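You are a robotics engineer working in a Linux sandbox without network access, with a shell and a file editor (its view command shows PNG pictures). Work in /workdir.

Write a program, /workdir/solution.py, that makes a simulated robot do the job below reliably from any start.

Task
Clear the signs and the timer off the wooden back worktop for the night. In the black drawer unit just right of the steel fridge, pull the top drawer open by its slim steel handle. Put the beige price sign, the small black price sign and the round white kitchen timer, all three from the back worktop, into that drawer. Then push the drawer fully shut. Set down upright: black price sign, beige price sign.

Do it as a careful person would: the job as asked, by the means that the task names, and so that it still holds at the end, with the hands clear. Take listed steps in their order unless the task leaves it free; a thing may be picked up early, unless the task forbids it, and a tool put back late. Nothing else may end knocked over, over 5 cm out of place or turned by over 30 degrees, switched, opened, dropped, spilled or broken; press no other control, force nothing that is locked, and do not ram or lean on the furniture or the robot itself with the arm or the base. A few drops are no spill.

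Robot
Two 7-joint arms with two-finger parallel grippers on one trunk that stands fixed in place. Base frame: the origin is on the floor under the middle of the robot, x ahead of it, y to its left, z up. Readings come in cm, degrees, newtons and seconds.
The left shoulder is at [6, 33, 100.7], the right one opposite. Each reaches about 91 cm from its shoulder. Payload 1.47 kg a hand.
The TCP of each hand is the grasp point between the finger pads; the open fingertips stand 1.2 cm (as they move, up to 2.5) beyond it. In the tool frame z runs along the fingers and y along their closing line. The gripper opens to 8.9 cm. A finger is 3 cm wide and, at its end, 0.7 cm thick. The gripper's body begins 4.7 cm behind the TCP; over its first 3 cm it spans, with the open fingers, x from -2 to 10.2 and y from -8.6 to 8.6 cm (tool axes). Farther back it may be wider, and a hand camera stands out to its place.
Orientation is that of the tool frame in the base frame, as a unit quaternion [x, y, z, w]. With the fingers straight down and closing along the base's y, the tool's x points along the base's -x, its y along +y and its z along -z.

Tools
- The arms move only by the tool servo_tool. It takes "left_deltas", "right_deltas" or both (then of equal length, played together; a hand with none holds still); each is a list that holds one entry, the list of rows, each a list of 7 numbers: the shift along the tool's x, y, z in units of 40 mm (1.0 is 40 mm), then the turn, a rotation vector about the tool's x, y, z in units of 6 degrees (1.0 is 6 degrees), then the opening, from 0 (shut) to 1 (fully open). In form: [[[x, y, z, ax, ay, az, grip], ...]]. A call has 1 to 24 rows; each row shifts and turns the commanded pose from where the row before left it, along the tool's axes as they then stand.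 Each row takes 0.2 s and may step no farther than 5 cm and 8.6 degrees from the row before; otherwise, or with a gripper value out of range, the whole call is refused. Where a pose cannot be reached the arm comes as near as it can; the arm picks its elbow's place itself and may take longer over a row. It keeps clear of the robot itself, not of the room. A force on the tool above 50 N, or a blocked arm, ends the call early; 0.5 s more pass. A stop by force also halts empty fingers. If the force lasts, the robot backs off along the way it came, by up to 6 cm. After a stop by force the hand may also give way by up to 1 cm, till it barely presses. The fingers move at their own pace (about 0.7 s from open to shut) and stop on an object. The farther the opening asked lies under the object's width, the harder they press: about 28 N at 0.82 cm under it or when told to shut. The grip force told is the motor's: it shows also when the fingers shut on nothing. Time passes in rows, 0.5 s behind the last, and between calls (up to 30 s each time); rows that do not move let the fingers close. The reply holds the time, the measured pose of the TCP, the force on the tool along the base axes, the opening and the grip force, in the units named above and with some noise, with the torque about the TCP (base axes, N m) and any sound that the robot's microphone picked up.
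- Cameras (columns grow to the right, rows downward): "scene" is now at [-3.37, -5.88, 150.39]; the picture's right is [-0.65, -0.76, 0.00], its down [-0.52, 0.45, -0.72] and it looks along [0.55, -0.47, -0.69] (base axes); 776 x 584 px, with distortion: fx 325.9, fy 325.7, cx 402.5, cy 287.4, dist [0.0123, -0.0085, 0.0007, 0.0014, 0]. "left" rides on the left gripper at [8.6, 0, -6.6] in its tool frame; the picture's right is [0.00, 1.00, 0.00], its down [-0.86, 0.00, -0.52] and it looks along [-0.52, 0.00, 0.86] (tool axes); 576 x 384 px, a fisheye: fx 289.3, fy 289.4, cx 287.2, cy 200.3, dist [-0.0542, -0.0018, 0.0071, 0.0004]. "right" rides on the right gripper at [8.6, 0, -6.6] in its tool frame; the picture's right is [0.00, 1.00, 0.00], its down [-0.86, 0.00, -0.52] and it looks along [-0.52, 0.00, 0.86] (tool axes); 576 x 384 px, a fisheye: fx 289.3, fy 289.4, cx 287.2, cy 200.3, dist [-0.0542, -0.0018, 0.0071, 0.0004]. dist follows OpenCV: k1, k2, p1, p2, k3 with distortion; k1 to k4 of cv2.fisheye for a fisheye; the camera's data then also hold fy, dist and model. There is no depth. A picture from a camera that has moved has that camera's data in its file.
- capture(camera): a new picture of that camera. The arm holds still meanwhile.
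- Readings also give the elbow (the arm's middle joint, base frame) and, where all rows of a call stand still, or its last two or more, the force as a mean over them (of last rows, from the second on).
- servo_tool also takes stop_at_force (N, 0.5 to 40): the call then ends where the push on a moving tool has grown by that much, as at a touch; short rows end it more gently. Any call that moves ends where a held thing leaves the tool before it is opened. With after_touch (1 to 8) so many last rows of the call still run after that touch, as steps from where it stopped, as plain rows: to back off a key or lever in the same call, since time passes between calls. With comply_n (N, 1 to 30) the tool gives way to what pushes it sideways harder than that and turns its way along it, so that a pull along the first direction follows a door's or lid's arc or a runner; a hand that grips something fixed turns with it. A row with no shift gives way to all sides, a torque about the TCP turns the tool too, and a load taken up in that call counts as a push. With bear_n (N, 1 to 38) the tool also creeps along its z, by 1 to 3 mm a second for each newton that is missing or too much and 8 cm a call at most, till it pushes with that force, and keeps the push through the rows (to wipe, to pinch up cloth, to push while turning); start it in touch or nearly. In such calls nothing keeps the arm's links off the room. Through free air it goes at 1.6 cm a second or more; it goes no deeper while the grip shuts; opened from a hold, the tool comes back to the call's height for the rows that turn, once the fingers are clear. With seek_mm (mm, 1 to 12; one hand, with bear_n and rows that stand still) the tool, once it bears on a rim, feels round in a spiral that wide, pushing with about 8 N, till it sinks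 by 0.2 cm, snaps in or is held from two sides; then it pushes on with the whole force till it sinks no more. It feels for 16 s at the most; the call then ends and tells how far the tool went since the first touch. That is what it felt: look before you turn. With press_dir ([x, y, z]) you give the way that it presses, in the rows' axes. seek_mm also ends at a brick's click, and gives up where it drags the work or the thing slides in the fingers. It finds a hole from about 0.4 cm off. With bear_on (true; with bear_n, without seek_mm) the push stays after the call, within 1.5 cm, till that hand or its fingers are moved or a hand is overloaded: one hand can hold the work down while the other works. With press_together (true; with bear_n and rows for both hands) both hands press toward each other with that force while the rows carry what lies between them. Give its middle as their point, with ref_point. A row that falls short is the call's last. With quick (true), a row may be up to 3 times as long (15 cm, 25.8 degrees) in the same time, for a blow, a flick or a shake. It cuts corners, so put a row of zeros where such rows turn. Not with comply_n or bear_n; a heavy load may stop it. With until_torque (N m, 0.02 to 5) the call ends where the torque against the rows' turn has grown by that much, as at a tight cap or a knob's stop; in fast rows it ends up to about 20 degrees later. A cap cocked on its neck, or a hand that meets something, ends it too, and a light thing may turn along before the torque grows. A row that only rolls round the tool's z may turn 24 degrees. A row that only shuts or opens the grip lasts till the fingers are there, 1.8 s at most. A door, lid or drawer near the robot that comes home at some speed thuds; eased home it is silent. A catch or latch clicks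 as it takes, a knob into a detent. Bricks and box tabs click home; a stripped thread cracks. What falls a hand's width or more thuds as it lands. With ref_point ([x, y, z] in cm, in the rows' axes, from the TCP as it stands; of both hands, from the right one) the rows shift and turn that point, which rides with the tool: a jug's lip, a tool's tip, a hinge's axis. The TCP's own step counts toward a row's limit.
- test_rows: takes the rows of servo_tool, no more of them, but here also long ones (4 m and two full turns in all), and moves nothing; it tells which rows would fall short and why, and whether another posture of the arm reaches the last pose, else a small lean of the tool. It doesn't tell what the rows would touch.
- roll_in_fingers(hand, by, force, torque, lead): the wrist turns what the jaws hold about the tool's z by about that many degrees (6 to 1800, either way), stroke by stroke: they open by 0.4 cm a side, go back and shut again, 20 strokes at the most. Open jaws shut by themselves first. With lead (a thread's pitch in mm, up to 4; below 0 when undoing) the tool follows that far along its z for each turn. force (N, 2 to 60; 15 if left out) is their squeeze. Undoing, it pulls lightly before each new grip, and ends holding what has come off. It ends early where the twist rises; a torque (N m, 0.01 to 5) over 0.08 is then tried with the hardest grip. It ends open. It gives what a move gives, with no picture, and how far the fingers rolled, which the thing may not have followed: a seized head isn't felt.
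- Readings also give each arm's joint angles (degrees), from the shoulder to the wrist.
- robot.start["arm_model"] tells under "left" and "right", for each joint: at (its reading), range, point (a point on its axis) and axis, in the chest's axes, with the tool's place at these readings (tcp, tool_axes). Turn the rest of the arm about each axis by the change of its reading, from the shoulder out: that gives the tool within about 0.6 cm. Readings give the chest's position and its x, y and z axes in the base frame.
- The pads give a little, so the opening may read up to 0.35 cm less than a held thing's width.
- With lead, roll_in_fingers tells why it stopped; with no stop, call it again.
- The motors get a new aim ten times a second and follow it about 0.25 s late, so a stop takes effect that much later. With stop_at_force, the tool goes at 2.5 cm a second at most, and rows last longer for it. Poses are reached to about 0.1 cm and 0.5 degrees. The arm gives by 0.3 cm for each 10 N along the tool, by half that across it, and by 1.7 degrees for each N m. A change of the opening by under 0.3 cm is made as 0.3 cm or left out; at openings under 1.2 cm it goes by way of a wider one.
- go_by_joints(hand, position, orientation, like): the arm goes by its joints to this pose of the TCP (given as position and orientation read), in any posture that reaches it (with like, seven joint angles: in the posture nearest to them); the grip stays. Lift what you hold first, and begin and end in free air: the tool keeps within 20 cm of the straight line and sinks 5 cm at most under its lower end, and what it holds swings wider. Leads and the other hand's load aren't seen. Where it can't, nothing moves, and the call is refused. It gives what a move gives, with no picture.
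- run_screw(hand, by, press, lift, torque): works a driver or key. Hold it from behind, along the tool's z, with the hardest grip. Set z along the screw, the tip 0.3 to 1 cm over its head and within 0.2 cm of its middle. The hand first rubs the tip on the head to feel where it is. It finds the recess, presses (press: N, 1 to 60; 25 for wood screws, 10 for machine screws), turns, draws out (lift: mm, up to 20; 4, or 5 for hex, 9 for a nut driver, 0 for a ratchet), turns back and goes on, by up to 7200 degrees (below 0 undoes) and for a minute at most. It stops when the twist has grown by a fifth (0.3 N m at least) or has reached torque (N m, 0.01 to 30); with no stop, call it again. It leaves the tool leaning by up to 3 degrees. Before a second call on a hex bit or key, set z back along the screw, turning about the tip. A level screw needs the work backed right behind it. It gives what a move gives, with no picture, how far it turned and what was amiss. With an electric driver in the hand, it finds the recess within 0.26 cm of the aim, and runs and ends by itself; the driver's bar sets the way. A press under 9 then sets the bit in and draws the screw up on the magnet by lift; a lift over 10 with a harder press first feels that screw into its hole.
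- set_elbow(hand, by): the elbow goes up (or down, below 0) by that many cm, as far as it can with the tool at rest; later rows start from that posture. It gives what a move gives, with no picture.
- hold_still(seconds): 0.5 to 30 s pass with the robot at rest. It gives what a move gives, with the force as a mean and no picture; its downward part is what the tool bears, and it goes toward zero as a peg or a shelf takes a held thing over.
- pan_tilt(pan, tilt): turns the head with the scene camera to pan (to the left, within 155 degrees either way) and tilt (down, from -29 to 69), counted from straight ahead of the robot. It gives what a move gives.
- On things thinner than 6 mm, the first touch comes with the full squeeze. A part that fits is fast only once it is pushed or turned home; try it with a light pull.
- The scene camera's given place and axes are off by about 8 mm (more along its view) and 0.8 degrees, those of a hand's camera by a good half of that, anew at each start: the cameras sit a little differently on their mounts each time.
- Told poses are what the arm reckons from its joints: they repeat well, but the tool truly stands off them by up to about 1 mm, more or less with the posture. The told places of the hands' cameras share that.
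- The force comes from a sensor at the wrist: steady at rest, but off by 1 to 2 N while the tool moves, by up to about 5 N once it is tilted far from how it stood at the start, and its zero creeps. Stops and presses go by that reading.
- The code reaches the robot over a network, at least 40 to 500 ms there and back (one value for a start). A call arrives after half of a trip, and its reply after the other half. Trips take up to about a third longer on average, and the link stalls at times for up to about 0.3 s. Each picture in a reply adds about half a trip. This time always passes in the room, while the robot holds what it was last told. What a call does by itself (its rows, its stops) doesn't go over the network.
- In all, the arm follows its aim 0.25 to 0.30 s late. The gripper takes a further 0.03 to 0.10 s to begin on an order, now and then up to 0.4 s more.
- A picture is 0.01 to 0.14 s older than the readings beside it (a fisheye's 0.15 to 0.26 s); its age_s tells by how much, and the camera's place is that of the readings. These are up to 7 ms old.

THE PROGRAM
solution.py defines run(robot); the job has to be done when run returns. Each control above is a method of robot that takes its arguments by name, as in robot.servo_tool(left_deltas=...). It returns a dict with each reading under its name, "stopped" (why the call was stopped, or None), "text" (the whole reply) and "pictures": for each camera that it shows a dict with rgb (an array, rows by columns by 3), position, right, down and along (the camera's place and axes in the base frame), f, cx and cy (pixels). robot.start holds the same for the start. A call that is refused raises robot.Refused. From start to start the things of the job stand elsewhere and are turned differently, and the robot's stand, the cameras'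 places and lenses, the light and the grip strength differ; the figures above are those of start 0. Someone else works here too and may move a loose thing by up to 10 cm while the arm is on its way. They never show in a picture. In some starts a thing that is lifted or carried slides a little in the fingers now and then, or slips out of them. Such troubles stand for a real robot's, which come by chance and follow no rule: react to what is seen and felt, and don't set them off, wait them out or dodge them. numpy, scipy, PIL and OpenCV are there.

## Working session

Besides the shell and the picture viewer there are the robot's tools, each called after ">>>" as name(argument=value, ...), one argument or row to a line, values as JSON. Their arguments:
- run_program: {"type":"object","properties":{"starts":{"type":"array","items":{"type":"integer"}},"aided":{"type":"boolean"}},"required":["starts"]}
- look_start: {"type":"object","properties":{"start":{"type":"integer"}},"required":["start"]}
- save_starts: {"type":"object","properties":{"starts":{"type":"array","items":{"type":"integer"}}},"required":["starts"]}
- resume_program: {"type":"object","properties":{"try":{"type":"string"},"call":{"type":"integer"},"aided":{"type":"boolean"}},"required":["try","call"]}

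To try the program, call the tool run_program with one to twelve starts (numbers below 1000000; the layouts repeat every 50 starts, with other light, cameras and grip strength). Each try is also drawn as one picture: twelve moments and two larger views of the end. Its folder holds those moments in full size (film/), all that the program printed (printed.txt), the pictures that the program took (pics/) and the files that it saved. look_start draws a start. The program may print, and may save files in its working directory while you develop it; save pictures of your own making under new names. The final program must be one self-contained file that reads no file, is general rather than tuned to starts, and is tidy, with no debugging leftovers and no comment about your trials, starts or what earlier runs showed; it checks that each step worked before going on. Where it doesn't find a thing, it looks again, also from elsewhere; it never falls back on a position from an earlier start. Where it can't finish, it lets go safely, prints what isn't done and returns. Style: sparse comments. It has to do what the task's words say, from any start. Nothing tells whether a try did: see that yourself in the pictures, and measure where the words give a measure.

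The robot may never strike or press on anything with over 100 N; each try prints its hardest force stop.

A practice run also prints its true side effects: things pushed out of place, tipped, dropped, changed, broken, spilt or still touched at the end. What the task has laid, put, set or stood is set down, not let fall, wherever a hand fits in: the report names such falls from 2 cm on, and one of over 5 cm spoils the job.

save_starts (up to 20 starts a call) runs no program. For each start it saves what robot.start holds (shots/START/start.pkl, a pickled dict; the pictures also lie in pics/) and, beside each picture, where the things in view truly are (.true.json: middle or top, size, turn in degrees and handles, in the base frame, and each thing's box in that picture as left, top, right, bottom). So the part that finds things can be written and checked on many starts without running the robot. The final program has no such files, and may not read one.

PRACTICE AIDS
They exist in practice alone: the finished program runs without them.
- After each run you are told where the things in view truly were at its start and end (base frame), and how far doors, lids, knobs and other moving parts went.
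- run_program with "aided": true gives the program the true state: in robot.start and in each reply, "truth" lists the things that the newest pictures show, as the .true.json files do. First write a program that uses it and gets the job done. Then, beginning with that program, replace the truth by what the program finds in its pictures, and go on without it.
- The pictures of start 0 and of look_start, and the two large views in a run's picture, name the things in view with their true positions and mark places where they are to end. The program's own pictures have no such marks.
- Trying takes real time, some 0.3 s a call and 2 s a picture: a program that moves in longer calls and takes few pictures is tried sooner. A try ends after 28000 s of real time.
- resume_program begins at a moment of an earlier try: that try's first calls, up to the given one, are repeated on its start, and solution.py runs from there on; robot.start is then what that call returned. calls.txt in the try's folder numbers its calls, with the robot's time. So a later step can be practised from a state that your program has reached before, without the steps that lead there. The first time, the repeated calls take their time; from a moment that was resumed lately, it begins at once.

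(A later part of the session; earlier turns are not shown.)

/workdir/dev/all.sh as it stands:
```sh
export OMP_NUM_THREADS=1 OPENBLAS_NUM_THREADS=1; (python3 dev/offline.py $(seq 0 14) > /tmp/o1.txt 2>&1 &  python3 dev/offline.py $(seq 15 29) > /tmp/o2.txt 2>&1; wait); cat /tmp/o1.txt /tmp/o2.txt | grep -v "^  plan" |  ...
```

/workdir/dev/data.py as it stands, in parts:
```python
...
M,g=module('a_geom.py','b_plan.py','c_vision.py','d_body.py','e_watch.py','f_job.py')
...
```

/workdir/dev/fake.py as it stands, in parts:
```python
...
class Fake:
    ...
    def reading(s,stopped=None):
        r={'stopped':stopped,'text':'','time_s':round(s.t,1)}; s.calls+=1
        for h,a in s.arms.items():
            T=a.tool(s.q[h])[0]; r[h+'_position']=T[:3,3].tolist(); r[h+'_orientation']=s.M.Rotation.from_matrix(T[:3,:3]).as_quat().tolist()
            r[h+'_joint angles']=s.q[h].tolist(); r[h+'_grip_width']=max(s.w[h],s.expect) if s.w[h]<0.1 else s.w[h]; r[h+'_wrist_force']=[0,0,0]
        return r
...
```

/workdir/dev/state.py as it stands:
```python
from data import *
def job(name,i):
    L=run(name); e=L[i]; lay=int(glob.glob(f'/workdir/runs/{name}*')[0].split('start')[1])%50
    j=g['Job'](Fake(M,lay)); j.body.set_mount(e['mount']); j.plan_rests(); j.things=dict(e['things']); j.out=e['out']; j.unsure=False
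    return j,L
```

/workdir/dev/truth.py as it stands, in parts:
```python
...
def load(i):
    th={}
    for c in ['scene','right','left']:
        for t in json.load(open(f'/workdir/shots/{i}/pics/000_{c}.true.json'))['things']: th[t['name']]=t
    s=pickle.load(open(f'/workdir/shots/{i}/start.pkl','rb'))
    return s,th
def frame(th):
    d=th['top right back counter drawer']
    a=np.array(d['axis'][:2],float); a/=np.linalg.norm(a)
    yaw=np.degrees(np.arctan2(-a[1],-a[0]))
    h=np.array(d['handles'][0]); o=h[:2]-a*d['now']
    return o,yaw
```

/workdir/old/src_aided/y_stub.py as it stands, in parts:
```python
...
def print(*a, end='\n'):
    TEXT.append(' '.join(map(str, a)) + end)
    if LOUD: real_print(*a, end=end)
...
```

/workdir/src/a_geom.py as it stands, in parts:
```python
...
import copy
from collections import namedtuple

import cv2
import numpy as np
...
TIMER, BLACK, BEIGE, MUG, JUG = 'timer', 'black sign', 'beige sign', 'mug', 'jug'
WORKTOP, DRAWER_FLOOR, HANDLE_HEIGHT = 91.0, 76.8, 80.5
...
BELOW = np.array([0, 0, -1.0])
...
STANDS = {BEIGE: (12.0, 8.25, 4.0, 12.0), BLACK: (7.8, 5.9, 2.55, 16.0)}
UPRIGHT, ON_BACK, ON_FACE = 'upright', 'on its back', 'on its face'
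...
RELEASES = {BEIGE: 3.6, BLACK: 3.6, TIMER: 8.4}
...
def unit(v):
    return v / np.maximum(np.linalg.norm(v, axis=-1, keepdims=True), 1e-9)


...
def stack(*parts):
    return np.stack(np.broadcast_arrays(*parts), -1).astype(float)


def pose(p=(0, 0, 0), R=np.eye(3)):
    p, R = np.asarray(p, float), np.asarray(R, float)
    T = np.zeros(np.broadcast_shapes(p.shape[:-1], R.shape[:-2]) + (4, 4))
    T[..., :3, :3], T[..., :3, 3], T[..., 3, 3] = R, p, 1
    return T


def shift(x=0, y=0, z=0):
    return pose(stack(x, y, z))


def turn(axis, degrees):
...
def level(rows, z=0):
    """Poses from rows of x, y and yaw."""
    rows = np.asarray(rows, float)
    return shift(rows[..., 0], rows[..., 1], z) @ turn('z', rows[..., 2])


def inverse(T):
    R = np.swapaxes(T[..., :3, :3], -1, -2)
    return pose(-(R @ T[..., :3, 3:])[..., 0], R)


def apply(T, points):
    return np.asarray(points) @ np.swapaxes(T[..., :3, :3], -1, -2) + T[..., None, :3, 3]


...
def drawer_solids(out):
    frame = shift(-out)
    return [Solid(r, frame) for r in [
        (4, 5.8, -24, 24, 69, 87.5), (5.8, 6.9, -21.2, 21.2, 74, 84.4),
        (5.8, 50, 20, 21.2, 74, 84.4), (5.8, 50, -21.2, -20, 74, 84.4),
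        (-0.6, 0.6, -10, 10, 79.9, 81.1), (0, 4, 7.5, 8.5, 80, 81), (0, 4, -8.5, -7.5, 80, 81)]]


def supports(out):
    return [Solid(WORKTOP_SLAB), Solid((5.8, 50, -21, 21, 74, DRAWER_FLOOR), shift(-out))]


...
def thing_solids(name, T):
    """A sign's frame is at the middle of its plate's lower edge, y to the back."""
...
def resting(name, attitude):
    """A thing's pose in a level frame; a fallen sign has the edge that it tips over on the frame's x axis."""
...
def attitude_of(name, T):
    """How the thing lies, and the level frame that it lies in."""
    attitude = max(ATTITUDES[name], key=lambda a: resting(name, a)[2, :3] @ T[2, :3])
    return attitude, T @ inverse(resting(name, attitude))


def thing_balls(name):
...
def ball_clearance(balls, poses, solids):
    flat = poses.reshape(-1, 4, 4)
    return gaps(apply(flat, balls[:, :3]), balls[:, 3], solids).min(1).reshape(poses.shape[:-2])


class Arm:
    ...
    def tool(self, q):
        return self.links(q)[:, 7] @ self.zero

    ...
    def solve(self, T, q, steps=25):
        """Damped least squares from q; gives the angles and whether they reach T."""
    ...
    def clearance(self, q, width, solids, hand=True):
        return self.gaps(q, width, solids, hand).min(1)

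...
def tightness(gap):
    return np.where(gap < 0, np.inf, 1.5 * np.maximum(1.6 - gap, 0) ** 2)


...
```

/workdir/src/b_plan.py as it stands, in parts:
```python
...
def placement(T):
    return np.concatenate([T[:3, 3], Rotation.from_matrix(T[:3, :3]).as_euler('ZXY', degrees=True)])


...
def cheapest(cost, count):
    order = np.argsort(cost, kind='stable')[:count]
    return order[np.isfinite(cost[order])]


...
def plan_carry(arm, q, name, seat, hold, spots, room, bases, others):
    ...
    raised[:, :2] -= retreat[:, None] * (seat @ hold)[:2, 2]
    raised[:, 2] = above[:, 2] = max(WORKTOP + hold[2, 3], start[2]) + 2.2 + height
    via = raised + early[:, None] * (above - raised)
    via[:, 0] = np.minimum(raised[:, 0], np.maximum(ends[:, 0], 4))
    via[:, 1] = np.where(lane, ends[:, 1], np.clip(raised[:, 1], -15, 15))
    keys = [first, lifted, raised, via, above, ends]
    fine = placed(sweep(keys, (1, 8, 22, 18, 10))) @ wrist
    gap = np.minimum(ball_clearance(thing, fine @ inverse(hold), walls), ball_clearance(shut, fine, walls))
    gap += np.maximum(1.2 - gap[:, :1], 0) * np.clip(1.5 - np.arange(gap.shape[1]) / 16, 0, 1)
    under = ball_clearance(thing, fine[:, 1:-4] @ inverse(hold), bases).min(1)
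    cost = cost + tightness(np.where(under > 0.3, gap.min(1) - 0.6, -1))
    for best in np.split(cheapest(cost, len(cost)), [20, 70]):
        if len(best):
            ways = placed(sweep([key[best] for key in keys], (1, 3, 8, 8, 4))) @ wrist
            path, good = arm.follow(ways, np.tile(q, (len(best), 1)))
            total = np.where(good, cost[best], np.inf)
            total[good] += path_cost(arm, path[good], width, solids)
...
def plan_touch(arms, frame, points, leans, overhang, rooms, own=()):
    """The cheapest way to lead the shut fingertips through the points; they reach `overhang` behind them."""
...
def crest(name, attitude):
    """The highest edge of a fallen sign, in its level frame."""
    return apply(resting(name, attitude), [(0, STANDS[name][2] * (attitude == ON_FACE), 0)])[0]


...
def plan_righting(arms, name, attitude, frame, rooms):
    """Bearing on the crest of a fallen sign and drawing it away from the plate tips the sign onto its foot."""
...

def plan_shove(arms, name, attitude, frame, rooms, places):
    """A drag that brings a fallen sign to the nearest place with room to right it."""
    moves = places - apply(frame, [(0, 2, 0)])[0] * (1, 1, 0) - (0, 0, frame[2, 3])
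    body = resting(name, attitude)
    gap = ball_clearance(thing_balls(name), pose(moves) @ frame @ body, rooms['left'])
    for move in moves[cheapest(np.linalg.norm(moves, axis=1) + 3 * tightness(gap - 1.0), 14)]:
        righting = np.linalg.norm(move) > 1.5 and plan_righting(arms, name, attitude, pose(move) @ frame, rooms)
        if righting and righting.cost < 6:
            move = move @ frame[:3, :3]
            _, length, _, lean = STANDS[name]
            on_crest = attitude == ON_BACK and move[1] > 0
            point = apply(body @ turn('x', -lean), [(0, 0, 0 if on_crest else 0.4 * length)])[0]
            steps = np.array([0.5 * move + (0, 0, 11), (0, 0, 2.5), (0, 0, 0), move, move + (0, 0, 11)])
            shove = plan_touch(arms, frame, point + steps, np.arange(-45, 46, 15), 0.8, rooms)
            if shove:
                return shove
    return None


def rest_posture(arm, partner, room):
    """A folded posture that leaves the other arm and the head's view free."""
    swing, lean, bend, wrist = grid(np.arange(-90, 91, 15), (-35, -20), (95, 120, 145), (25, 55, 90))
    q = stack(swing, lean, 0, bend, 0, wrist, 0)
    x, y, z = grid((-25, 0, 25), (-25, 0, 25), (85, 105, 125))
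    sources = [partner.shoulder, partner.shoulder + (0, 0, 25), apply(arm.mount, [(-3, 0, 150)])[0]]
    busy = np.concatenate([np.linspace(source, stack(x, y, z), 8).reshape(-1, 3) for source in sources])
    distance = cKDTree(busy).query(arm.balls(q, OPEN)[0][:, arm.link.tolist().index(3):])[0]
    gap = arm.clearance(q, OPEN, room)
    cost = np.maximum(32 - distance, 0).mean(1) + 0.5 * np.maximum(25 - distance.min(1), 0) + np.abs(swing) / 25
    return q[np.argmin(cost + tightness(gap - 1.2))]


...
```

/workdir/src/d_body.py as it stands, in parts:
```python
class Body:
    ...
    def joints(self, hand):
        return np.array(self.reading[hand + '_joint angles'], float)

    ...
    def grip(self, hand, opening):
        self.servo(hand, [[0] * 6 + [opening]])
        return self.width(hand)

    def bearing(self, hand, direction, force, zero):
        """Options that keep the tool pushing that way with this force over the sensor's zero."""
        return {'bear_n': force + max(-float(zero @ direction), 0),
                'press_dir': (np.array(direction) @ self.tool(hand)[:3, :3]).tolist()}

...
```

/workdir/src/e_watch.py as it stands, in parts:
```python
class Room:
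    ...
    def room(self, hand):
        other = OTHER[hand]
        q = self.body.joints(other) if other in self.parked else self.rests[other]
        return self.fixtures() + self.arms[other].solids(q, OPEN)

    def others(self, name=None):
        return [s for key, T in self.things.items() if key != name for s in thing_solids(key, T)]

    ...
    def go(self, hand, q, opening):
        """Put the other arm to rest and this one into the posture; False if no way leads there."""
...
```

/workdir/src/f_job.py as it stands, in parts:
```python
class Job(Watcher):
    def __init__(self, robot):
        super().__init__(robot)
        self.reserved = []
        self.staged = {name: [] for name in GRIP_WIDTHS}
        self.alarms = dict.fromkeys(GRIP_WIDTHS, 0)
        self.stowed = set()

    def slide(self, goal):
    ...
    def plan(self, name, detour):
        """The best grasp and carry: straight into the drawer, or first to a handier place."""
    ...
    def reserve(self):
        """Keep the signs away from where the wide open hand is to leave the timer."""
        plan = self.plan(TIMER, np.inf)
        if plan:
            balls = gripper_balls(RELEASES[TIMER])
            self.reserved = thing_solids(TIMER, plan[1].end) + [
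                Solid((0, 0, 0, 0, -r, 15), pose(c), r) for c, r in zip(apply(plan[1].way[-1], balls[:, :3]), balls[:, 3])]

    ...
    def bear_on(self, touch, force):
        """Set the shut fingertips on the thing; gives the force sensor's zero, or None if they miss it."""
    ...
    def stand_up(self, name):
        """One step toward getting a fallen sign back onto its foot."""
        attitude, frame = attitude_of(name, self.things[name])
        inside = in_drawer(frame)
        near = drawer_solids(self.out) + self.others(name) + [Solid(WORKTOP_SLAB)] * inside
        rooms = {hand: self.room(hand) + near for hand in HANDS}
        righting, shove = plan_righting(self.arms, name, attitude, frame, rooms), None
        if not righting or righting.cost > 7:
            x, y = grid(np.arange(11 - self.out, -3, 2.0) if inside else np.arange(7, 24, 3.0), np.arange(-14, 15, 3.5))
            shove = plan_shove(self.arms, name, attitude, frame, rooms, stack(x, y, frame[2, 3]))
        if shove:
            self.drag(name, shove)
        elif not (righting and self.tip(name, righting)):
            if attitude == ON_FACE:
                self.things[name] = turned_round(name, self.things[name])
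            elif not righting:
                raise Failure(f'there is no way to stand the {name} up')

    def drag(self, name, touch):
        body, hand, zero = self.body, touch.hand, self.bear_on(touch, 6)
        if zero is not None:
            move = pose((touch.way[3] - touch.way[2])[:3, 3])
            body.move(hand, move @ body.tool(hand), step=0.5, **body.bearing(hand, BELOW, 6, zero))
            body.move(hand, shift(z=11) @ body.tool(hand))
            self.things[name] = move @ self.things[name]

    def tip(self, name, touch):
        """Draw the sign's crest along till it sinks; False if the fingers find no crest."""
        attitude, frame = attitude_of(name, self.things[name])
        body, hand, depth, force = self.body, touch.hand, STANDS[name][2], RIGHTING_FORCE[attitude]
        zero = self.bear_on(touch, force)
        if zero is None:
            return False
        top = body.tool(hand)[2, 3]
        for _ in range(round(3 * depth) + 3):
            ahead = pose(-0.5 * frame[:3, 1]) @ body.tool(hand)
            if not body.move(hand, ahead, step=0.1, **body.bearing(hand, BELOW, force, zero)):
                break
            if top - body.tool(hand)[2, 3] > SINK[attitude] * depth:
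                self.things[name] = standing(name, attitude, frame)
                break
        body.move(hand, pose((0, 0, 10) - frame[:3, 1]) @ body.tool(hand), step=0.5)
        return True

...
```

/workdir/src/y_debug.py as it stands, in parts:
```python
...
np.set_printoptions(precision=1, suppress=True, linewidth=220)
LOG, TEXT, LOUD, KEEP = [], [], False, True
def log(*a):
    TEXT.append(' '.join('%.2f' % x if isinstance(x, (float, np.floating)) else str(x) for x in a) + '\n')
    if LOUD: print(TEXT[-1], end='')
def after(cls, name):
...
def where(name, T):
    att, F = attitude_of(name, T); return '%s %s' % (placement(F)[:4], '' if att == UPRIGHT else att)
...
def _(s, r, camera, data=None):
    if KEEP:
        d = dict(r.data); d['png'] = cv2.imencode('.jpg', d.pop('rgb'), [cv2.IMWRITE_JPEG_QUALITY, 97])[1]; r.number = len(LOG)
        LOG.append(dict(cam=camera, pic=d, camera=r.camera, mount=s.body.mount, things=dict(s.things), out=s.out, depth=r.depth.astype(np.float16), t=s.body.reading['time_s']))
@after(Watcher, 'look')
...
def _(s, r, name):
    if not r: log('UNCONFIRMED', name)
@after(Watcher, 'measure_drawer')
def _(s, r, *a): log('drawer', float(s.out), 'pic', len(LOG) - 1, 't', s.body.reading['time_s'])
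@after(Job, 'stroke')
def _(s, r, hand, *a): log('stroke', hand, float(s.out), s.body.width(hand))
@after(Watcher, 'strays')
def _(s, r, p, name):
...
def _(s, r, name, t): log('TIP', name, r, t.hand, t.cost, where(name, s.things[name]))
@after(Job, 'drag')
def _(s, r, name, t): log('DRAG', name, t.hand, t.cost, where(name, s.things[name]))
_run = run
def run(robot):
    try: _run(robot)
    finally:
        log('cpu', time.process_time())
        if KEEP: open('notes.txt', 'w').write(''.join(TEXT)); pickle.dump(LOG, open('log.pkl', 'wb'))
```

```bash
cd /workdir; python3 - <<'E'
p='src/b_plan.py'; s=open(p).read()
old=s[s.index("def plan_shove("):s.index("def rest_posture")]
new='''def plan_shoves(arms, name, attitude, frame, rooms, places):
    """Ways to bring a fallen sign to a near place with room to right it, each with the force to bear on it.

    The fingers push its foot from behind, or drag it by its plate or its crest.
    """
    width, length, _, lean = STANDS[name]
    moves = places - apply(frame, [(0, 2, 0)])[0] * (1, 1, 0) - (0, 0, frame[2, 3])
    body = resting(name, attitude)
    gap = ball_clearance(thing_balls(name), pose(moves) @ frame @ body, rooms['left'])
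    for move in moves[cheapest(np.linalg.norm(moves, axis=1) + 3 * tightness(gap - 1.0), 14)]:
        righting = np.linalg.norm(move) > 1.5 and plan_righting(arms, name, attitude, pose(move) @ frame, rooms)
        if not righting or righting.cost > 6:
            continue
        move = move @ frame[:3, :3]
        on_crest = attitude == ON_BACK and move[1] > 0
        point = apply(body @ turn('x', -lean), [(0, 0, 0 if on_crest else 0.4 * length)])[0]
        pushes = [((side * width, 0, 0.8), move + (0, 0.9, 0), 15, -0.9, 0) for side in (0, -0.3, 0.3)]
        for point, way, tilt, overhang, force in pushes * (unit(move)[1].item() > 0.6) + [(point, move, 45, 0.8, 5)]:
            steps = np.array([0.5 * way + (0, 0, 11), (0, 0, 2.5 if force else 5), (0, 0, 0), way, way + (0, 0, 11)])
            shove = plan_touch(arms, frame, point + steps, np.arange(-tilt, tilt + 1, 15), overhang, rooms)
            if shove:
                yield shove, force
                break


'''
s=s.replace(old,new)
old="""    gap += np.maximum(1.2 - gap[:, :1], 0)"""
new="""    slid = ball_clearance(thing, shift(z=-3.5) @ fine @ inverse(hold), others)
    gap = np.minimum(gap, np.maximum(slid, 0) + 0.7)
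    gap += np.maximum(1.2 - gap[:, :1], 0)"""
s=s.replace(old,new)
open(p,'w').write(s)
p='src/f_job.py'; s=open(p).read()
s=s.replace('''        self.stowed = set()
''','''        self.shoves = 0
        self.stowed = set()
''')
s=s.replace('''        righting, shove = plan_righting(self.arms, name, attitude, frame, rooms), None
''','''        righting, shoves = plan_righting(self.arms, name, attitude, frame, rooms), []
''')
s=s.replace('''            shove = plan_shove(self.arms, name, attitude, frame, rooms, stack(x, y, frame[2, 3]))
        if shove:
            self.drag(name, shove)
''','''            options = plan_shoves(self.arms, name, attitude, frame, rooms, stack(x, y, frame[2, 3]))
            shoves = list(islice(options, 1 + self.shoves % 4))
        if shoves:
            self.shoves += 1
            self.shove(name, *shoves[-1])
''')
old=s[s.index("    def drag("):s.index("    def tip(")]
new='''    def shove(self, name, touch, force):
        body, hand, move = self.body, touch.hand, pose((touch.way[3] - touch.way[2])[:3, 3])
        if force:
            zero = self.bear_on(touch, force)
            if zero is None:
                return
            body.move(hand, move @ body.tool(hand), step=0.5, **body.bearing(hand, BELOW, force, zero))
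        elif self.go(hand, touch.path[0], 0):
            body.move(hand, touch.way[:4], stop_at_force=4)
        else:
            return
        body.move(hand, shift(z=11) @ body.tool(hand))
        self.things[name] = move @ self.things[name]

'''
s=s.replace(old,new)
open(p,'w').write(s)
p='src/a_geom.py'; s=open(p).read()
s=s.replace("from collections import namedtuple\n","from collections import namedtuple\nfrom itertools import islice\n")
open(p,'w').write(s)
p='src/y_debug.py'; s=open(p).read()
s=s.replace("""@after(Job, 'drag')
def _(s, r, name, t): log('DRAG', name,""","""@after(Job, 'shove')
def _(s, r, name, t, force): log('SHOVE', force, (t.way[3] - t.way[2])[:2, 3], name,""")
open(p,'w').write(s)
E
cat > src/x_drop.py <<'E'

_carry = Job.carry
def carry(self, name, grasp, way):
    done = self.__dict__.setdefault('dropped', set())
    if name in done: return _carry(self, name, grasp, way)
    done.add(name); body, hand = self.body, grasp.hand
    rng = np.random.default_rng(int(abs(body.mount[0, 3]) * 1000) + len(done))
    n = int(rng.choice([8, 14, 17, 20, 21, 21, 22, 22]))
    body.move(hand, way[1:5], step=1.5); body.move(hand, way[5:n], step=1.8)
    U = body.tool(hand) @ inverse(grasp.hold); rock = rng.choice([-35, -20, 0, 25, 45]) * (1.0 if n > 14 else 0.6)
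    pivot = pose(body.tool(hand)[:3, 3], U[:3, :3]); T = pivot @ turn('x', rock) @ inverse(pivot) @ body.tool(hand)
    arm = self.arms[hand]; q, ok = arm.solve(T[None], body.joints(hand)[None])
    if ok[0] and arm.clearance(q, 4, self.room(hand) + drawer_solids(self.out) + supports(self.out) + self.others(name))[0] > 0.3: body.move(hand, T, step=1)
    log('DROP', name, n, placement(body.tool(hand) @ inverse(grasp.hold)))
    body.grip(hand, RELEASES[name] + 0.5)
    x, y, _, yaw = placement(U)[:4]; self.things[name] = level((x, y, yaw), WORKTOP if x > 0 else DRAWER_FLOOR)
    body.move(hand, shift(z=np.clip(WORKTOP + 3 - body.tool(hand)[2, 3], 7.5, 13)) @ body.tool(hand), step=1.5)
Job.carry = carry
E
cat > /tmp/a.py <<'E'
import sys; sys.path[:0]=['/workdir/dev']
from state import *
j,L=job('026_start52',13); j.reserve(); gr,c=j.plan(M.BEIGE,5); S=M.thing_solids(M.BLACK,j.things[M.BLACK])
print(gr.cost,c.cost,[M.ball_clearance(M.thing_balls(M.BEIGE),M.shift(z=-d)@c.way@M.inverse(gr.hold),S).min().round(1).item() for d in (0,2,4)],c.way[:,2,3].max())
j,L=job('026_start54',23); j.things[M.BLACK]=M.level((-18.8,-6.2,-141),76.8)@M.resting(M.BLACK,M.ON_BACK)
def shove(name,t,force):
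    att,F=M.attitude_of(name,j.things[name]); W=M.inverse(F)@t.way; print(t.hand,force,t.cost,(W[2]@M.shift(z=2.47))[:3,3],W[2,:3,2]*10,'move',(W[3]-W[2])[:3,3])
j.shove=shove
for k in range(4): t=time.time(); j.stand_up(M.BLACK); print(round(time.time()-t,1))
E
python3 /tmp/a.py; dev/all.sh | cut -c1-230 | grep -v "^start [0-9]* done" 
```

```text
11.218060515225712 6.106542838691565 [3.0, 1.7, -0.1] 105.55192394314031
left 0 4.808093936607663 [-2.3 -2.4  0.8] [ 0.  -2.6 -9.7] move [-0.9  5.2  0. ]
0.1
left 5 0.5151025241579341 [-0.   0.5  2.5] [ 2.6 -2.5 -9.3] move [-3.1  1.6  0. ]
0.2
left 0 4.815697538444054 [-2.3 -1.6  0.8] [ 0.  -2.6 -9.7] move [-2.5  6.5  0. ]
0.3
left 0 4.96291117660098 [-2.3 -2.4  0.8] [ 0.  -2.6 -9.7] move [-4.1  7.7  0. ]
0.4bash: dev/all.sh: Permission denied
```

```bash
cd /workdir; chmod +x dev/all.sh; dev/all.sh | sed 's/face.*//' | cut -c1-200; dev/build.sh a_geom.py b_plan.py c_vision.py d_body.py e_watch.py f_job.py y_debug.py x_drop.py
```

```text
start 0 no truth mug no truth jug done 17 s; sim 276 calls 147 short 0 
start 1 done 41 s; sim 400 calls 213 short 0 
start 2 no truth mug no truth jug done 25 s; sim 329 calls 171 short 0 
start 3 done 16 s; sim 301 calls 161 short 0 
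start 4 done 42 s; sim 322 calls 171 short 0 
start 5 no truth mug no truth jug done 31 s; sim 324 calls 170 short 0 
start 6 no truth mug no truth jug done 27 s; sim 275 calls 145 short 0 
start 7 no truth mug no truth jug done 26 s; sim 248 calls 133 short 0 
start 8 no truth jug done 21 s; sim 298 calls 160 short 0 
start 9 no truth mug no truth jug done 26 s; sim 276 calls 150 short 0 
start 10 no truth mug no truth jug done 26 s; sim 297 calls 159 short 0 
start 11 no truth mug no truth jug done 19 s; sim 293 calls 157 short 0 
start 12 no truth mug no truth jug done 29 s; sim 302 calls 164 short 0 
start 13 no truth mug no truth jug done 25 s; sim 284 calls 150 short 0 
start 14 no truth mug no truth jug done 23 s; sim 303 calls 162 short 0 
start 15 done 19 s; sim 263 calls 143 short 0 
start 16 no truth mug no truth jug done 21 s; sim 264 calls 143 short 0 
start 17 done 24 s; sim 421 calls 222 short 0 
start 18 done 25 s; sim 267 calls 144 short 0 
start 19 no truth mug no truth jug done 16 s; sim 304 calls 162 short 0 
start 20 no truth mug no truth jug done 20 s; sim 293 calls 157 short 0 
start 21 no truth jug done 19 s; sim 288 calls 154 short 0 
start 22 no truth mug no truth jug done 26 s; sim 274 calls 147 short 0 
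start 23 no truth mug done 28 s; sim 357 calls 188 short 0 
start 24 no truth mug no truth jug done 26 s; sim 315 calls 169 short 0 
start 25 no truth mug no truth jug done 16 s; sim 294 calls 158 short 0 
start 26 done 39 s; sim 293 calls 154 short 0 
start 27 done 25 s; sim 311 calls 166 short 0 
start 28 no truth jug done 33 s; sim 292 calls 154 short 0 
start 29 no truth jug done 22 s; sim 295 calls 158 short 0 
1707 /workdir/solution.py
```

```bash
cd /workdir; python3 - <<'E'
p='src/y_debug.py'; s=open(p).read()
s=s.replace("t=s.body.reading['time_s']))","t=s.body.reading['time_s'], truth=TRUTH[:]))")
s=s.replace("LOG, TEXT, LOUD, KEEP = [], [], False, True","LOG, TEXT, TRUTH, LOUD, KEEP = [], [], [], False, True")
s=s.replace("""def run(robot):
    try: _run(robot)""","""class Proxy:
    def __init__(s, robot): s.r = robot
    def __getattr__(s, k): return getattr(s.r, k)
    def capture(s, **k):
        r = s.r.capture(**k); TRUTH[:] = r.get('truth') or []; return r
def run(robot):
    try: _run(Proxy(robot))""")
s=s.replace("""    if not r: log('UNCONFIRMED', name)""","""    if not r: log('UNCONFIRMED', name)
    for t in TRUTH:
        if t['name'] == {BEIGE: 'beige price sign', BLACK: 'price sign', TIMER: 'kitchen timer'}.get(name) and 'centre' in t:
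            c = apply(s.body.mount, [t['centre']])[0]; T = s.things[name]
            m = apply(T, [(0, 0, 1.7) if name == TIMER else (0, {BEIGE: 1.85, BLACK: 1.15}[name], {BEIGE: 4.0, BLACK: 2.85}[name])])[0]
            if np.linalg.norm(c - m) > 0.9: log('WRONG', name, 'true', c, t.get('yaw'), 'mine', m, where(name, T))""")
open(p,'w').write(s)
E
python3 - <<'E'
import json,glob
f=sorted(glob.glob('/workdir/shots/3/pics/*scene.true.json'))[0]; d=json.load(open(f)); print(type(d)); print(str(d)[:500])
E
grep -n "truth" old/y_stub.py | head -5; dev/build.sh a_geom.py b_plan.py c_vision.py d_body.py e_watch.py f_job.py y_debug.py x_drop.py
```

```text
<class 'dict'>
{'time_s': 0.0, 'things': [{'name': 'top right back counter drawer', 'centre': [78.6, 14.0, 78.8], 'handles': [[54.0, 14.0, 80.5]], 'moves': 'slides', 'axis': [-1.0, 0.0, 0.0], 'now': 3.0, 'shut_open': [0.0, 47.5], 'box': [285, 262, 480, 316]}, {'name': 'kitchen timer', 'centre': [81.9, -7.9, 92.7], 'size': [6.2, 6.2, 3.4], 'yaw': -150.0, 'tilt': 0, 'foot_top_z': [91.0, 94.4], 'box': [463, 196, 487, 213]}, {'name': 'price sign', 'centre': [73.3, -3.9, 93.9], 'size': [7.8, 2.7, 5.7], 'yaw': 81.0,
26:        for t in r.get('truth') or []:
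27:            old = self.truth.get(t['name'])
30:            self.truth[t['name']] = t
33:        self.keep(label, cam, r['pictures'][cam], r.get('truth'))
35:    def keep(self, label, cam, d, truth):
1717 /workdir/solution.py
```

>>> run_program(
  starts=[61,62,63,64,65,66,68,69],
  aided=true,
)

```text
start 61: the program ran to its end; ended at 636 s after 299 calls; force stops 0; side effects: price sign was dropped, not set down; picture: runs/029_start61/film.png
truly, at the start (base frame, cm): top right back counter drawer middle [78.6, 14.0, 78.8], slid to 3.0 (shut 0.0, open 47.5); kitchen timer middle [66.1, -15.1, 92.7], turned 137.0 degrees; price sign middle [74.3, 19.1, 93.9], turned 175.0 degrees; beige price sign middle [82.4, -1.5, 95.0], turned 116.0 degrees; dial middle [66.1, -15.1, 95.8], turned to 0.0 degrees (shut 0.0, open 355.0); oven door middle [60.1, -41.0, 122.9], turned to 0.0 degrees (shut 0.0, open 88.0)
truly, at the end (base frame, cm): top right back counter drawer middle [81.6, 14.0, 78.8], slid to 0.0 (shut 0.0, open 47.5); kitchen timer middle [74.2, -0.9, 78.5], turned 151.0 degrees; price sign middle [77.3, 26.3, 79.6], turned -102.0 degrees; beige price sign middle [76.5, 14.5, 80.8], turned -78.0 degrees; oven stop key middle [60.2, -29.3, 153.0], slid to -0.0 (shut 0.0, open 0.2); oven time dial middle [59.1, -29.3, 147.5], turned to 0.0 degrees (shut 0.0, open 180.0); oven start key middle [60.2, -52.7, 153.0], slid to -0.0 (shut 0.0, open 0.2); oven door middle [60.1, -41.0, 122.9], turned to 0.0 degrees (shut 0.0, open 88.0); right espresso machine steam knob middle [65.6, 60.5, 129.2], turned to 0.0 degrees (shut 0.0, open 90.0)
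truly, parts that move: top right back counter drawer slides from 0 (shut) to 475 (open) mm: 30 at the start, -0 to 287.6 on the way, 0 at the end; dial turns from 0 (shut) to 355 (open) degrees: 0 at the start, 0 to 0.1 on the way, 0.1 at the end; oven door turns from 0 (shut) to 88 (open) degrees: 0 at the start, 0 to 0 on the way, 0 at the end; right espresso machine steam knob turns from 0 (shut) to 90 (open) degrees: 0 at the start, 0 to 0 on the way, 0 at the end; coffee grinder speed dial turns from 0 (shut) to 120 (open) degrees: 0 at the start, 0 to 0 on the way, 0 at the end; oven power switch turns from -9 (shut) to 9 (open) degrees: 9 at the start, 9 to 9 on the way, 9 at the end; second right back counter drawer slides from 0 (shut) to 475 (open) mm: 0 at the start, 0 to 0 on the way, 0 at the end; third right back counter drawer slides from 0 (shut) to 475 (open) mm: 0 at the start, 0 to 0 on the way, 0 at the end
Done.

start 62: the program ran to its end; ended at 578 s after 276 calls; force stops 0; side effects: timer tipped; timer was dropped, not set down; price sign was dropped, not set down; tea time sign was dropped, not set down; picture: runs/029_start62/film.png
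truly, at the start (base frame, cm): top right back counter drawer middle [78.5, 9.0, 78.8], slid to 3.0 (shut 0.0, open 47.5); kitchen timer middle [74.8, -13.9, 92.7], turned -35.0 degrees; price sign middle [74.6, 17.0, 93.9], turned -106.0 degrees; beige price sign middle [74.7, -2.0, 95.0], turned -147.0 degrees; oven door middle [60.1, -46.0, 122.9], turned to 0.0 degrees (shut 0.0, open 88.0); mug middle [72.0, 29.2, 95.7], turned -70.0 degrees
truly, at the end (base frame, cm): top right back counter drawer middle [81.5, 9.0, 78.8], slid to 0.0 (shut 0.0, open 47.5); kitchen timer middle [68.2, 19.5, 79.9], turned -161.0 degrees; price sign middle [71.2, -2.9, 79.6], turned -26.0 degrees; beige price sign middle [80.5, 4.4, 80.8], turned -42.0 degrees; oven stop key middle [60.2, -34.3, 153.0], slid to -0.0 (shut 0.0, open 0.2); oven time dial middle [59.1, -34.3, 147.5], turned to 0.0 degrees (shut 0.0, open 180.0); oven start key middle [60.2, -57.7, 153.0], slid to -0.0 (shut 0.0, open 0.2); right espresso machine steam knob middle [65.6, 55.5, 129.2], turned to 0.0 degrees (shut 0.0, open 90.0); oven door middle [60.1, -46.0, 122.9], turned to 0.0 degrees (shut 0.0, open 88.0)
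truly, parts that move: top right back counter drawer slides from 0 (shut) to 475 (open) mm: 30 at the start, -0 to 289.2 on the way, 0 at the end; oven door turns from 0 (shut) to 88 (open) degrees: 0 at the start, 0 to 0 on the way, 0 at the end; dial turns from 0 (shut) to 355 (open) degrees: 0 at the start, 0 to 0.1 on the way, 0.1 at the end; coffee grinder speed dial turns from 0 (shut) to 120 (open) degrees: 0 at the start, 0 to 0 on the way, 0 at the end; right espresso machine steam knob turns from 0 (shut) to 90 (open) degrees: 0 at the start, 0 to 0 on the way, 0 at the end; right espresso machine brew knob turns from 0 (shut) to 60 (open) degrees: 0 at the start, 0 to 0 on the way, 0 at the end; oven power switch turns from -9 (shut) to 9 (open) degrees: 9 at the start, 9 to 9 on the way, 9 at the end; second right back counter drawer slides from 0 (shut) to 475 (open) mm: 0 at the start, 0 to 0 on the way, 0 at the end
Done.

start 63: the program ran to its end; ended at 937 s after 469 calls; force stops 0; side effects: price sign tipped; tea time sign was dropped, not set down; picture: runs/029_start63/film.png
truly, at the start (base frame, cm): top right back counter drawer middle [83.5, 19.0, 78.8], slid to 3.0 (shut 0.0, open 47.5); kitchen timer middle [65.4, -1.9, 92.7], turned -108.0 degrees; price sign middle [67.8, 13.4, 93.9], turned 172.0 degrees; beige price sign middle [85.9, 1.3, 95.0], turned -128.0 degrees; dial middle [65.4, -1.9, 95.8], turned to 0.0 degrees (shut 0.0, open 355.0); oven door middle [65.1, -36.0, 122.9], turned to 0.0 degrees (shut 0.0, open 88.0); oven time dial middle [64.1, -24.3, 147.5], turned to 0.0 degrees (shut 0.0, open 180.0)
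truly, at the end (base frame, cm): top right back counter drawer middle [86.5, 19.0, 78.8], slid to 0.0 (shut 0.0, open 47.5); oven stop key middle [65.2, -24.3, 153.0], slid to -0.0 (shut 0.0, open 0.2); oven time dial middle [64.1, -24.3, 147.5], turned to 0.0 degrees (shut 0.0, open 180.0); oven start key middle [65.2, -47.7, 153.0], slid to -0.0 (shut 0.0, open 0.2); oven door middle [65.1, -36.0, 122.9], turned to 0.0 degrees (shut 0.0, open 88.0)
truly, parts that move: top right back counter drawer slides from 0 (shut) to 475 (open) mm: 30 at the start, -0 to 288.1 on the way, 0 at the end; dial turns from 0 (shut) to 355 (open) degrees: 0 at the start, 0 to 0 on the way, 0 at the end; oven door turns from 0 (shut) to 88 (open) degrees: 0 at the start, 0 to 0 on the way, 0 at the end; oven time dial turns from 0 (shut) to 180 (open) degrees: 0 at the start, 0 to 0 on the way, 0 at the end; oven stop key slides from 0 (shut) to 2 (open) mm: -0 at the start, -0 to -0 on the way, -0 at the end; right espresso machine steam knob turns from 0 (shut) to 90 (open) degrees: 0 at the start, 0 to 0 on the way, 0 at the end; right espresso machine brew knob turns from 0 (shut) to 60 (open) degrees: 0 at the start, 0 to 0 on the way, 0 at the end; oven power switch turns from -9 (shut) to 9 (open) degrees: 9 at the start, 9 to 9 on the way, 9 at the end
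Left for now: the black sign is not to be found.
Left for now: the black sign is not to be found.
Not done: putting away the black sign.

start 64: the program ran to its end; ended at 483 s after 226 calls; force stops 0; side effects: timer tipped; timer was dropped, not set down; picture: runs/029_start64/film.png
truly, at the start (base frame, cm): top right back counter drawer middle [78.5, 9.0, 78.8], slid to 3.0 (shut 0.0, open 47.5); kitchen timer middle [72.9, -4.8, 92.7], turned -176.0 degrees; price sign middle [68.2, 15.9, 93.9], turned -126.0 degrees; beige price sign middle [75.4, 16.8, 95.0], turned 93.0 degrees; dial middle [72.9, -4.8, 95.8], turned to 0.0 degrees (shut 0.0, open 355.0); oven door middle [60.1, -46.0, 122.9], turned to 0.0 degrees (shut 0.0, open 88.0)
truly, at the end (base frame, cm): top right back counter drawer middle [81.5, 9.0, 78.8], slid to 0.0 (shut 0.0, open 47.5); kitchen timer middle [77.9, 8.6, 79.9], turned -175.0 degrees; oven stop key middle [60.2, -34.3, 153.0], slid to -0.0 (shut 0.0, open 0.2); oven time dial middle [59.1, -34.3, 147.5], turned to 0.0 degrees (shut 0.0, open 180.0); oven start key middle [60.2, -57.7, 153.0], slid to -0.0 (shut 0.0, open 0.2); right espresso machine steam knob middle [65.6, 55.5, 129.2], turned to 0.0 degrees (shut 0.0, open 90.0); oven door middle [60.1, -46.0, 122.9], turned to 0.0 degrees (shut 0.0, open 88.0)
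truly, parts that move: top right back counter drawer slides from 0 (shut) to 475 (open) mm: 30 at the start, -0 to 285.9 on the way, 0 at the end; dial turns from 0 (shut) to 355 (open) degrees: 0 at the start, 0 to 0 on the way, 0 at the end; oven door turns from 0 (shut) to 88 (open) degrees: 0 at the start, 0 to 0 on the way, 0 at the end; right espresso machine steam knob turns from 0 (shut) to 90 (open) degrees: 0 at the start, 0 to 0 on the way, 0 at the end; coffee grinder speed dial turns from 0 (shut) to 120 (open) degrees: 0 at the start, 0 to 0 on the way, 0 at the end; right espresso machine brew knob turns from 0 (shut) to 60 (open) degrees: 0 at the start, 0 to 0 on the way, 0 at the end; oven power switch turns from -9 (shut) to 9 (open) degrees: 9 at the start, 9 to 9 on the way, 9 at the end; second right back counter drawer slides from 0 (shut) to 475 (open) mm: 0 at the start, 0 to 0 on the way, 0 at the end
Done.

start 65: the program ran to its end; ended at 506 s after 221 calls; force stops 0; side effects: timer tipped; timer was dropped, not set down; picture: runs/029_start65/film.png
truly, at the start (base frame, cm): top right back counter drawer middle [83.5, 19.0, 78.8], slid to 3.0 (shut 0.0, open 47.5); kitchen timer middle [85.7, 5.3, 92.7], turned -68.0 degrees; price sign middle [64.4, 20.0, 93.9], turned -52.0 degrees; beige price sign middle [70.7, 8.7, 95.0], turned -41.0 degrees; oven door middle [65.1, -36.0, 122.9], turned to 0.0 degrees (shut 0.0, open 88.0)
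truly, at the end (base frame, cm): top right back counter drawer middle [86.5, 19.0, 78.8], slid to -0.0 (shut 0.0, open 47.5); kitchen timer middle [83.5, 13.1, 79.9], turned 152.0 degrees; price sign middle [73.8, 21.0, 79.6], turned -120.0 degrees; beige price sign middle [80.7, 27.7, 80.8], turned -60.0 degrees; oven stop key middle [65.2, -24.3, 153.0], slid to -0.0 (shut 0.0, open 0.2); oven time dial middle [64.1, -24.3, 147.5], turned to 0.0 degrees (shut 0.0, open 180.0); oven start key middle [65.2, -47.7, 153.0], slid to -0.0 (shut 0.0, open 0.2); oven door middle [65.1, -36.0, 122.9], turned to 0.0 degrees (shut 0.0, open 88.0)
truly, parts that move: top right back counter drawer slides from 0 (shut) to 475 (open) mm: 30 at the start, -0 to 286.6 on the way, -0 at the end; oven door turns from 0 (shut) to 88 (open) degrees: 0 at the start, 0 to 0 on the way, 0 at the end; dial turns from 0 (shut) to 355 (open) degrees: 0 at the start, 0 to 0.7 on the way, 0.7 at the end; right espresso machine brew knob turns from 0 (shut) to 60 (open) degrees: 0 at the start, 0 to 0 on the way, 0 at the end; oven power switch turns from -9 (shut) to 9 (open) degrees: 9 at the start, 9 to 9 on the way, 9 at the end; second right back counter drawer slides from 0 (shut) to 475 (open) mm: 0 at the start, 0 to 0 on the way, 0 at the end; third right back counter drawer slides from 0 (shut) to 475 (open) mm: 0 at the start, 0 to 0 on the way, 0 at the end; right espresso machine steam knob turns from 0 (shut) to 90 (open) degrees: 0 at the start, 0 to 0 on the way, 0 at the end
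Done.

start 66: the program ran to its end; ended at 991 s after 500 calls; force stops 0; side effects: tea time sign tipped; price sign was dropped, not set down; tea time sign was dropped, not set down; timer was dropped, not set down; picture: runs/029_start66/film.png
truly, at the start (base frame, cm): top right back counter drawer middle [78.6, 14.0, 78.8], slid to 3.0 (shut 0.0, open 47.5); kitchen timer middle [72.2, -14.3, 92.7], turned -41.0 degrees; price sign middle [70.2, -5.1, 93.9], turned -15.0 degrees; beige price sign middle [87.8, 5.5, 95.0], turned 1.0 degrees; oven door middle [60.1, -41.0, 122.9], turned to 0.0 degrees (shut 0.0, open 88.0); dial middle [72.2, -14.3, 95.8], turned to 0.0 degrees (shut 0.0, open 355.0)
truly, at the end (base frame, cm): top right back counter drawer middle [81.6, 14.0, 78.8], slid to 0.0 (shut 0.0, open 47.5); kitchen timer middle [81.4, 0.2, 78.5], turned 19.0 degrees; price sign middle [74.7, 22.4, 79.6], turned -75.0 degrees; beige price sign middle [88.5, 12.5, 78.0], turned 53.0 degrees; oven stop key middle [60.2, -29.3, 153.0], slid to -0.0 (shut 0.0, open 0.2); oven time dial middle [59.1, -29.3, 147.5], turned to 0.0 degrees (shut 0.0, open 180.0); oven start key middle [60.2, -52.7, 153.0], slid to -0.0 (shut 0.0, open 0.2); oven door middle [60.1, -41.0, 122.9], turned to 0.0 degrees (shut 0.0, open 88.0); right espresso machine steam knob middle [65.6, 60.5, 129.2], turned to 0.0 degrees (shut 0.0, open 90.0)
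truly, parts that move: top right back counter drawer slides from 0 (shut) to 475 (open) mm: 30 at the start, -0 to 287.1 on the way, 0 at the end; oven door turns from 0 (shut) to 88 (open) degrees: 0 at the start, 0 to 0 on the way, 0 at the end; dial turns from 0 (shut) to 355 (open) degrees: 0 at the start, 0 to 0.5 on the way, 0.5 at the end; right espresso machine steam knob turns from 0 (shut) to 90 (open) degrees: 0 at the start, 0 to 0 on the way, 0 at the end; coffee grinder speed dial turns from 0 (shut) to 120 (open) degrees: 0 at the start, 0 to 0 on the way, 0 at the end; right espresso machine brew knob turns from 0 (shut) to 60 (open) degrees: 0 at the start, 0 to 0 on the way, 0 at the end; oven power switch turns from -9 (shut) to 9 (open) degrees: 9 at the start, 9 to 9 on the way, 9 at the end; second right back counter drawer slides from 0 (shut) to 475 (open) mm: 0 at the start, 0 to 0 on the way, 0 at the end
Left for now: the beige sign does not get into the drawer.
Left for now: the beige sign does not get into the drawer.
Not done: putting away the beige sign.

start 68: the program ran to its end; ended at 908 s after 421 calls; force stops 0; side effects: price sign tipped; timer tipped; price sign was dropped, not set down; picture: runs/029_start68/film.png
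truly, at the start (base frame, cm): top right back counter drawer middle [78.5, -16.0, 78.8], slid to 3.0 (shut 0.0, open 47.5); kitchen timer middle [66.9, -24.0, 92.7], turned -54.0 degrees; price sign middle [60.8, -4.4, 93.9], turned -22.0 degrees; beige price sign middle [81.9, -48.3, 95.0], turned -9.0 degrees; milk jug middle [70.0, 4.5, 96.0], turned -90.0 degrees; right espresso machine steam knob middle [65.6, 30.5, 129.2], turned to 0.0 degrees (shut 0.0, open 90.0); mug middle [72.0, -7.5, 95.7], turned -70.0 degrees; dial middle [66.9, -24.0, 95.8], turned to 0.0 degrees (shut 0.0, open 355.0)
truly, at the end (base frame, cm): top right back counter drawer middle [81.5, -16.0, 78.8], slid to 0.0 (shut 0.0, open 47.5); oven stop key middle [60.2, -59.3, 153.0], slid to -0.0 (shut 0.0, open 0.2); oven time dial middle [59.1, -59.3, 147.5], turned to 0.0 degrees (shut 0.0, open 180.0); oven start key middle [60.2, -82.7, 153.0], slid to -0.0 (shut 0.0, open 0.2); right espresso machine steam knob middle [65.6, 30.5, 129.2], turned to 0.0 degrees (shut 0.0, open 90.0); right espresso machine brew knob middle [65.6, 49.0, 128.6], turned to 0.0 degrees (shut 0.0, open 60.0)
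truly, parts that move: top right back counter drawer slides from 0 (shut) to 475 (open) mm: 30 at the start, -0 to 289 on the way, 0 at the end; right espresso machine steam knob turns from 0 (shut) to 90 (open) degrees: 0 at the start, 0 to 0 on the way, 0 at the end; dial turns from 0 (shut) to 355 (open) degrees: 0 at the start, 0 to 1 on the way, 1 at the end; right espresso machine brew knob turns from 0 (shut) to 60 (open) degrees: 0 at the start, 0 to 0 on the way, 0 at the end; oven door turns from 0 (shut) to 88 (open) degrees: 0 at the start, 0 to 0 on the way, 0 at the end; second right back counter drawer slides from 0 (shut) to 475 (open) mm: 0 at the start, 0 to 0 on the way, 0 at the end; third right back counter drawer slides from 0 (shut) to 475 (open) mm: 0 at the start, 0 to 0 on the way, 0 at the end; oven power switch turns from -9 (shut) to 9 (open) degrees: 9 at the start, 9 to 9 on the way, 9 at the end
Left for now: the black sign is not to be found.
Left for now: the black sign is not to be found.
Not done: putting away the black sign.

start 69: the program ran to its end; ended at 549 s after 261 calls; force stops 0; side effects: price sign was dropped, not set down; timer was dropped, not set down; tea time sign was dropped, not set down; picture: runs/029_start69/film.png
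truly, at the start (base frame, cm): top right back counter drawer middle [69.0, -42.1, 78.8], slid to 3.0 (shut 0.0, open 47.5); kitchen timer middle [54.7, -64.8, 92.7], turned -25.0 degrees; price sign middle [76.3, -35.8, 93.9], turned 73.0 degrees; beige price sign middle [44.0, -51.9, 95.0], turned -83.0 degrees; oven door middle [17.0, -67.9, 122.9], turned to 0.0 degrees (shut 0.0, open 88.0); oven time dial middle [24.6, -58.9, 147.5], turned to 0.0 degrees (shut 0.0, open 180.0); oven stop key middle [25.4, -59.7, 153.0], slid to -0.0 (shut 0.0, open 0.2); dial middle [54.7, -64.8, 95.8], turned to 0.0 degrees (shut 0.0, open 355.0)
truly, at the end (base frame, cm): top right back counter drawer middle [71.1, -44.2, 78.8], slid to 0.0 (shut 0.0, open 47.5)
truly, parts that move: top right back counter drawer slides from 0 (shut) to 475 (open) mm: 30 at the start, -0 to 278.1 on the way, 0 at the end; oven door turns from 0 (shut) to 88 (open) degrees: 0 at the start, 0 to 0 on the way, 0 at the end; oven time dial turns from 0 (shut) to 180 (open) degrees: 0 at the start, 0 to 0 on the way, 0 at the end; oven stop key slides from 0 (shut) to 2 (open) mm: -0 at the start, -0 to -0 on the way, -0 at the end; dial turns from 0 (shut) to 355 (open) degrees: 0 at the start, 0 to 0.2 on the way, 0.2 at the end; coffee grinder speed dial turns from 0 (shut) to 120 (open) degrees: 0 at the start, 0 to 0 on the way, 0 at the end; right espresso machine steam knob turns from 0 (shut) to 90 (open) degrees: 0 at the start, 0 to 0 on the way, 0 at the end; right espresso machine brew knob turns from 0 (shut) to 60 (open) degrees: 0 at the start, 0 to 0 on the way, 0 at the end
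Done.
```

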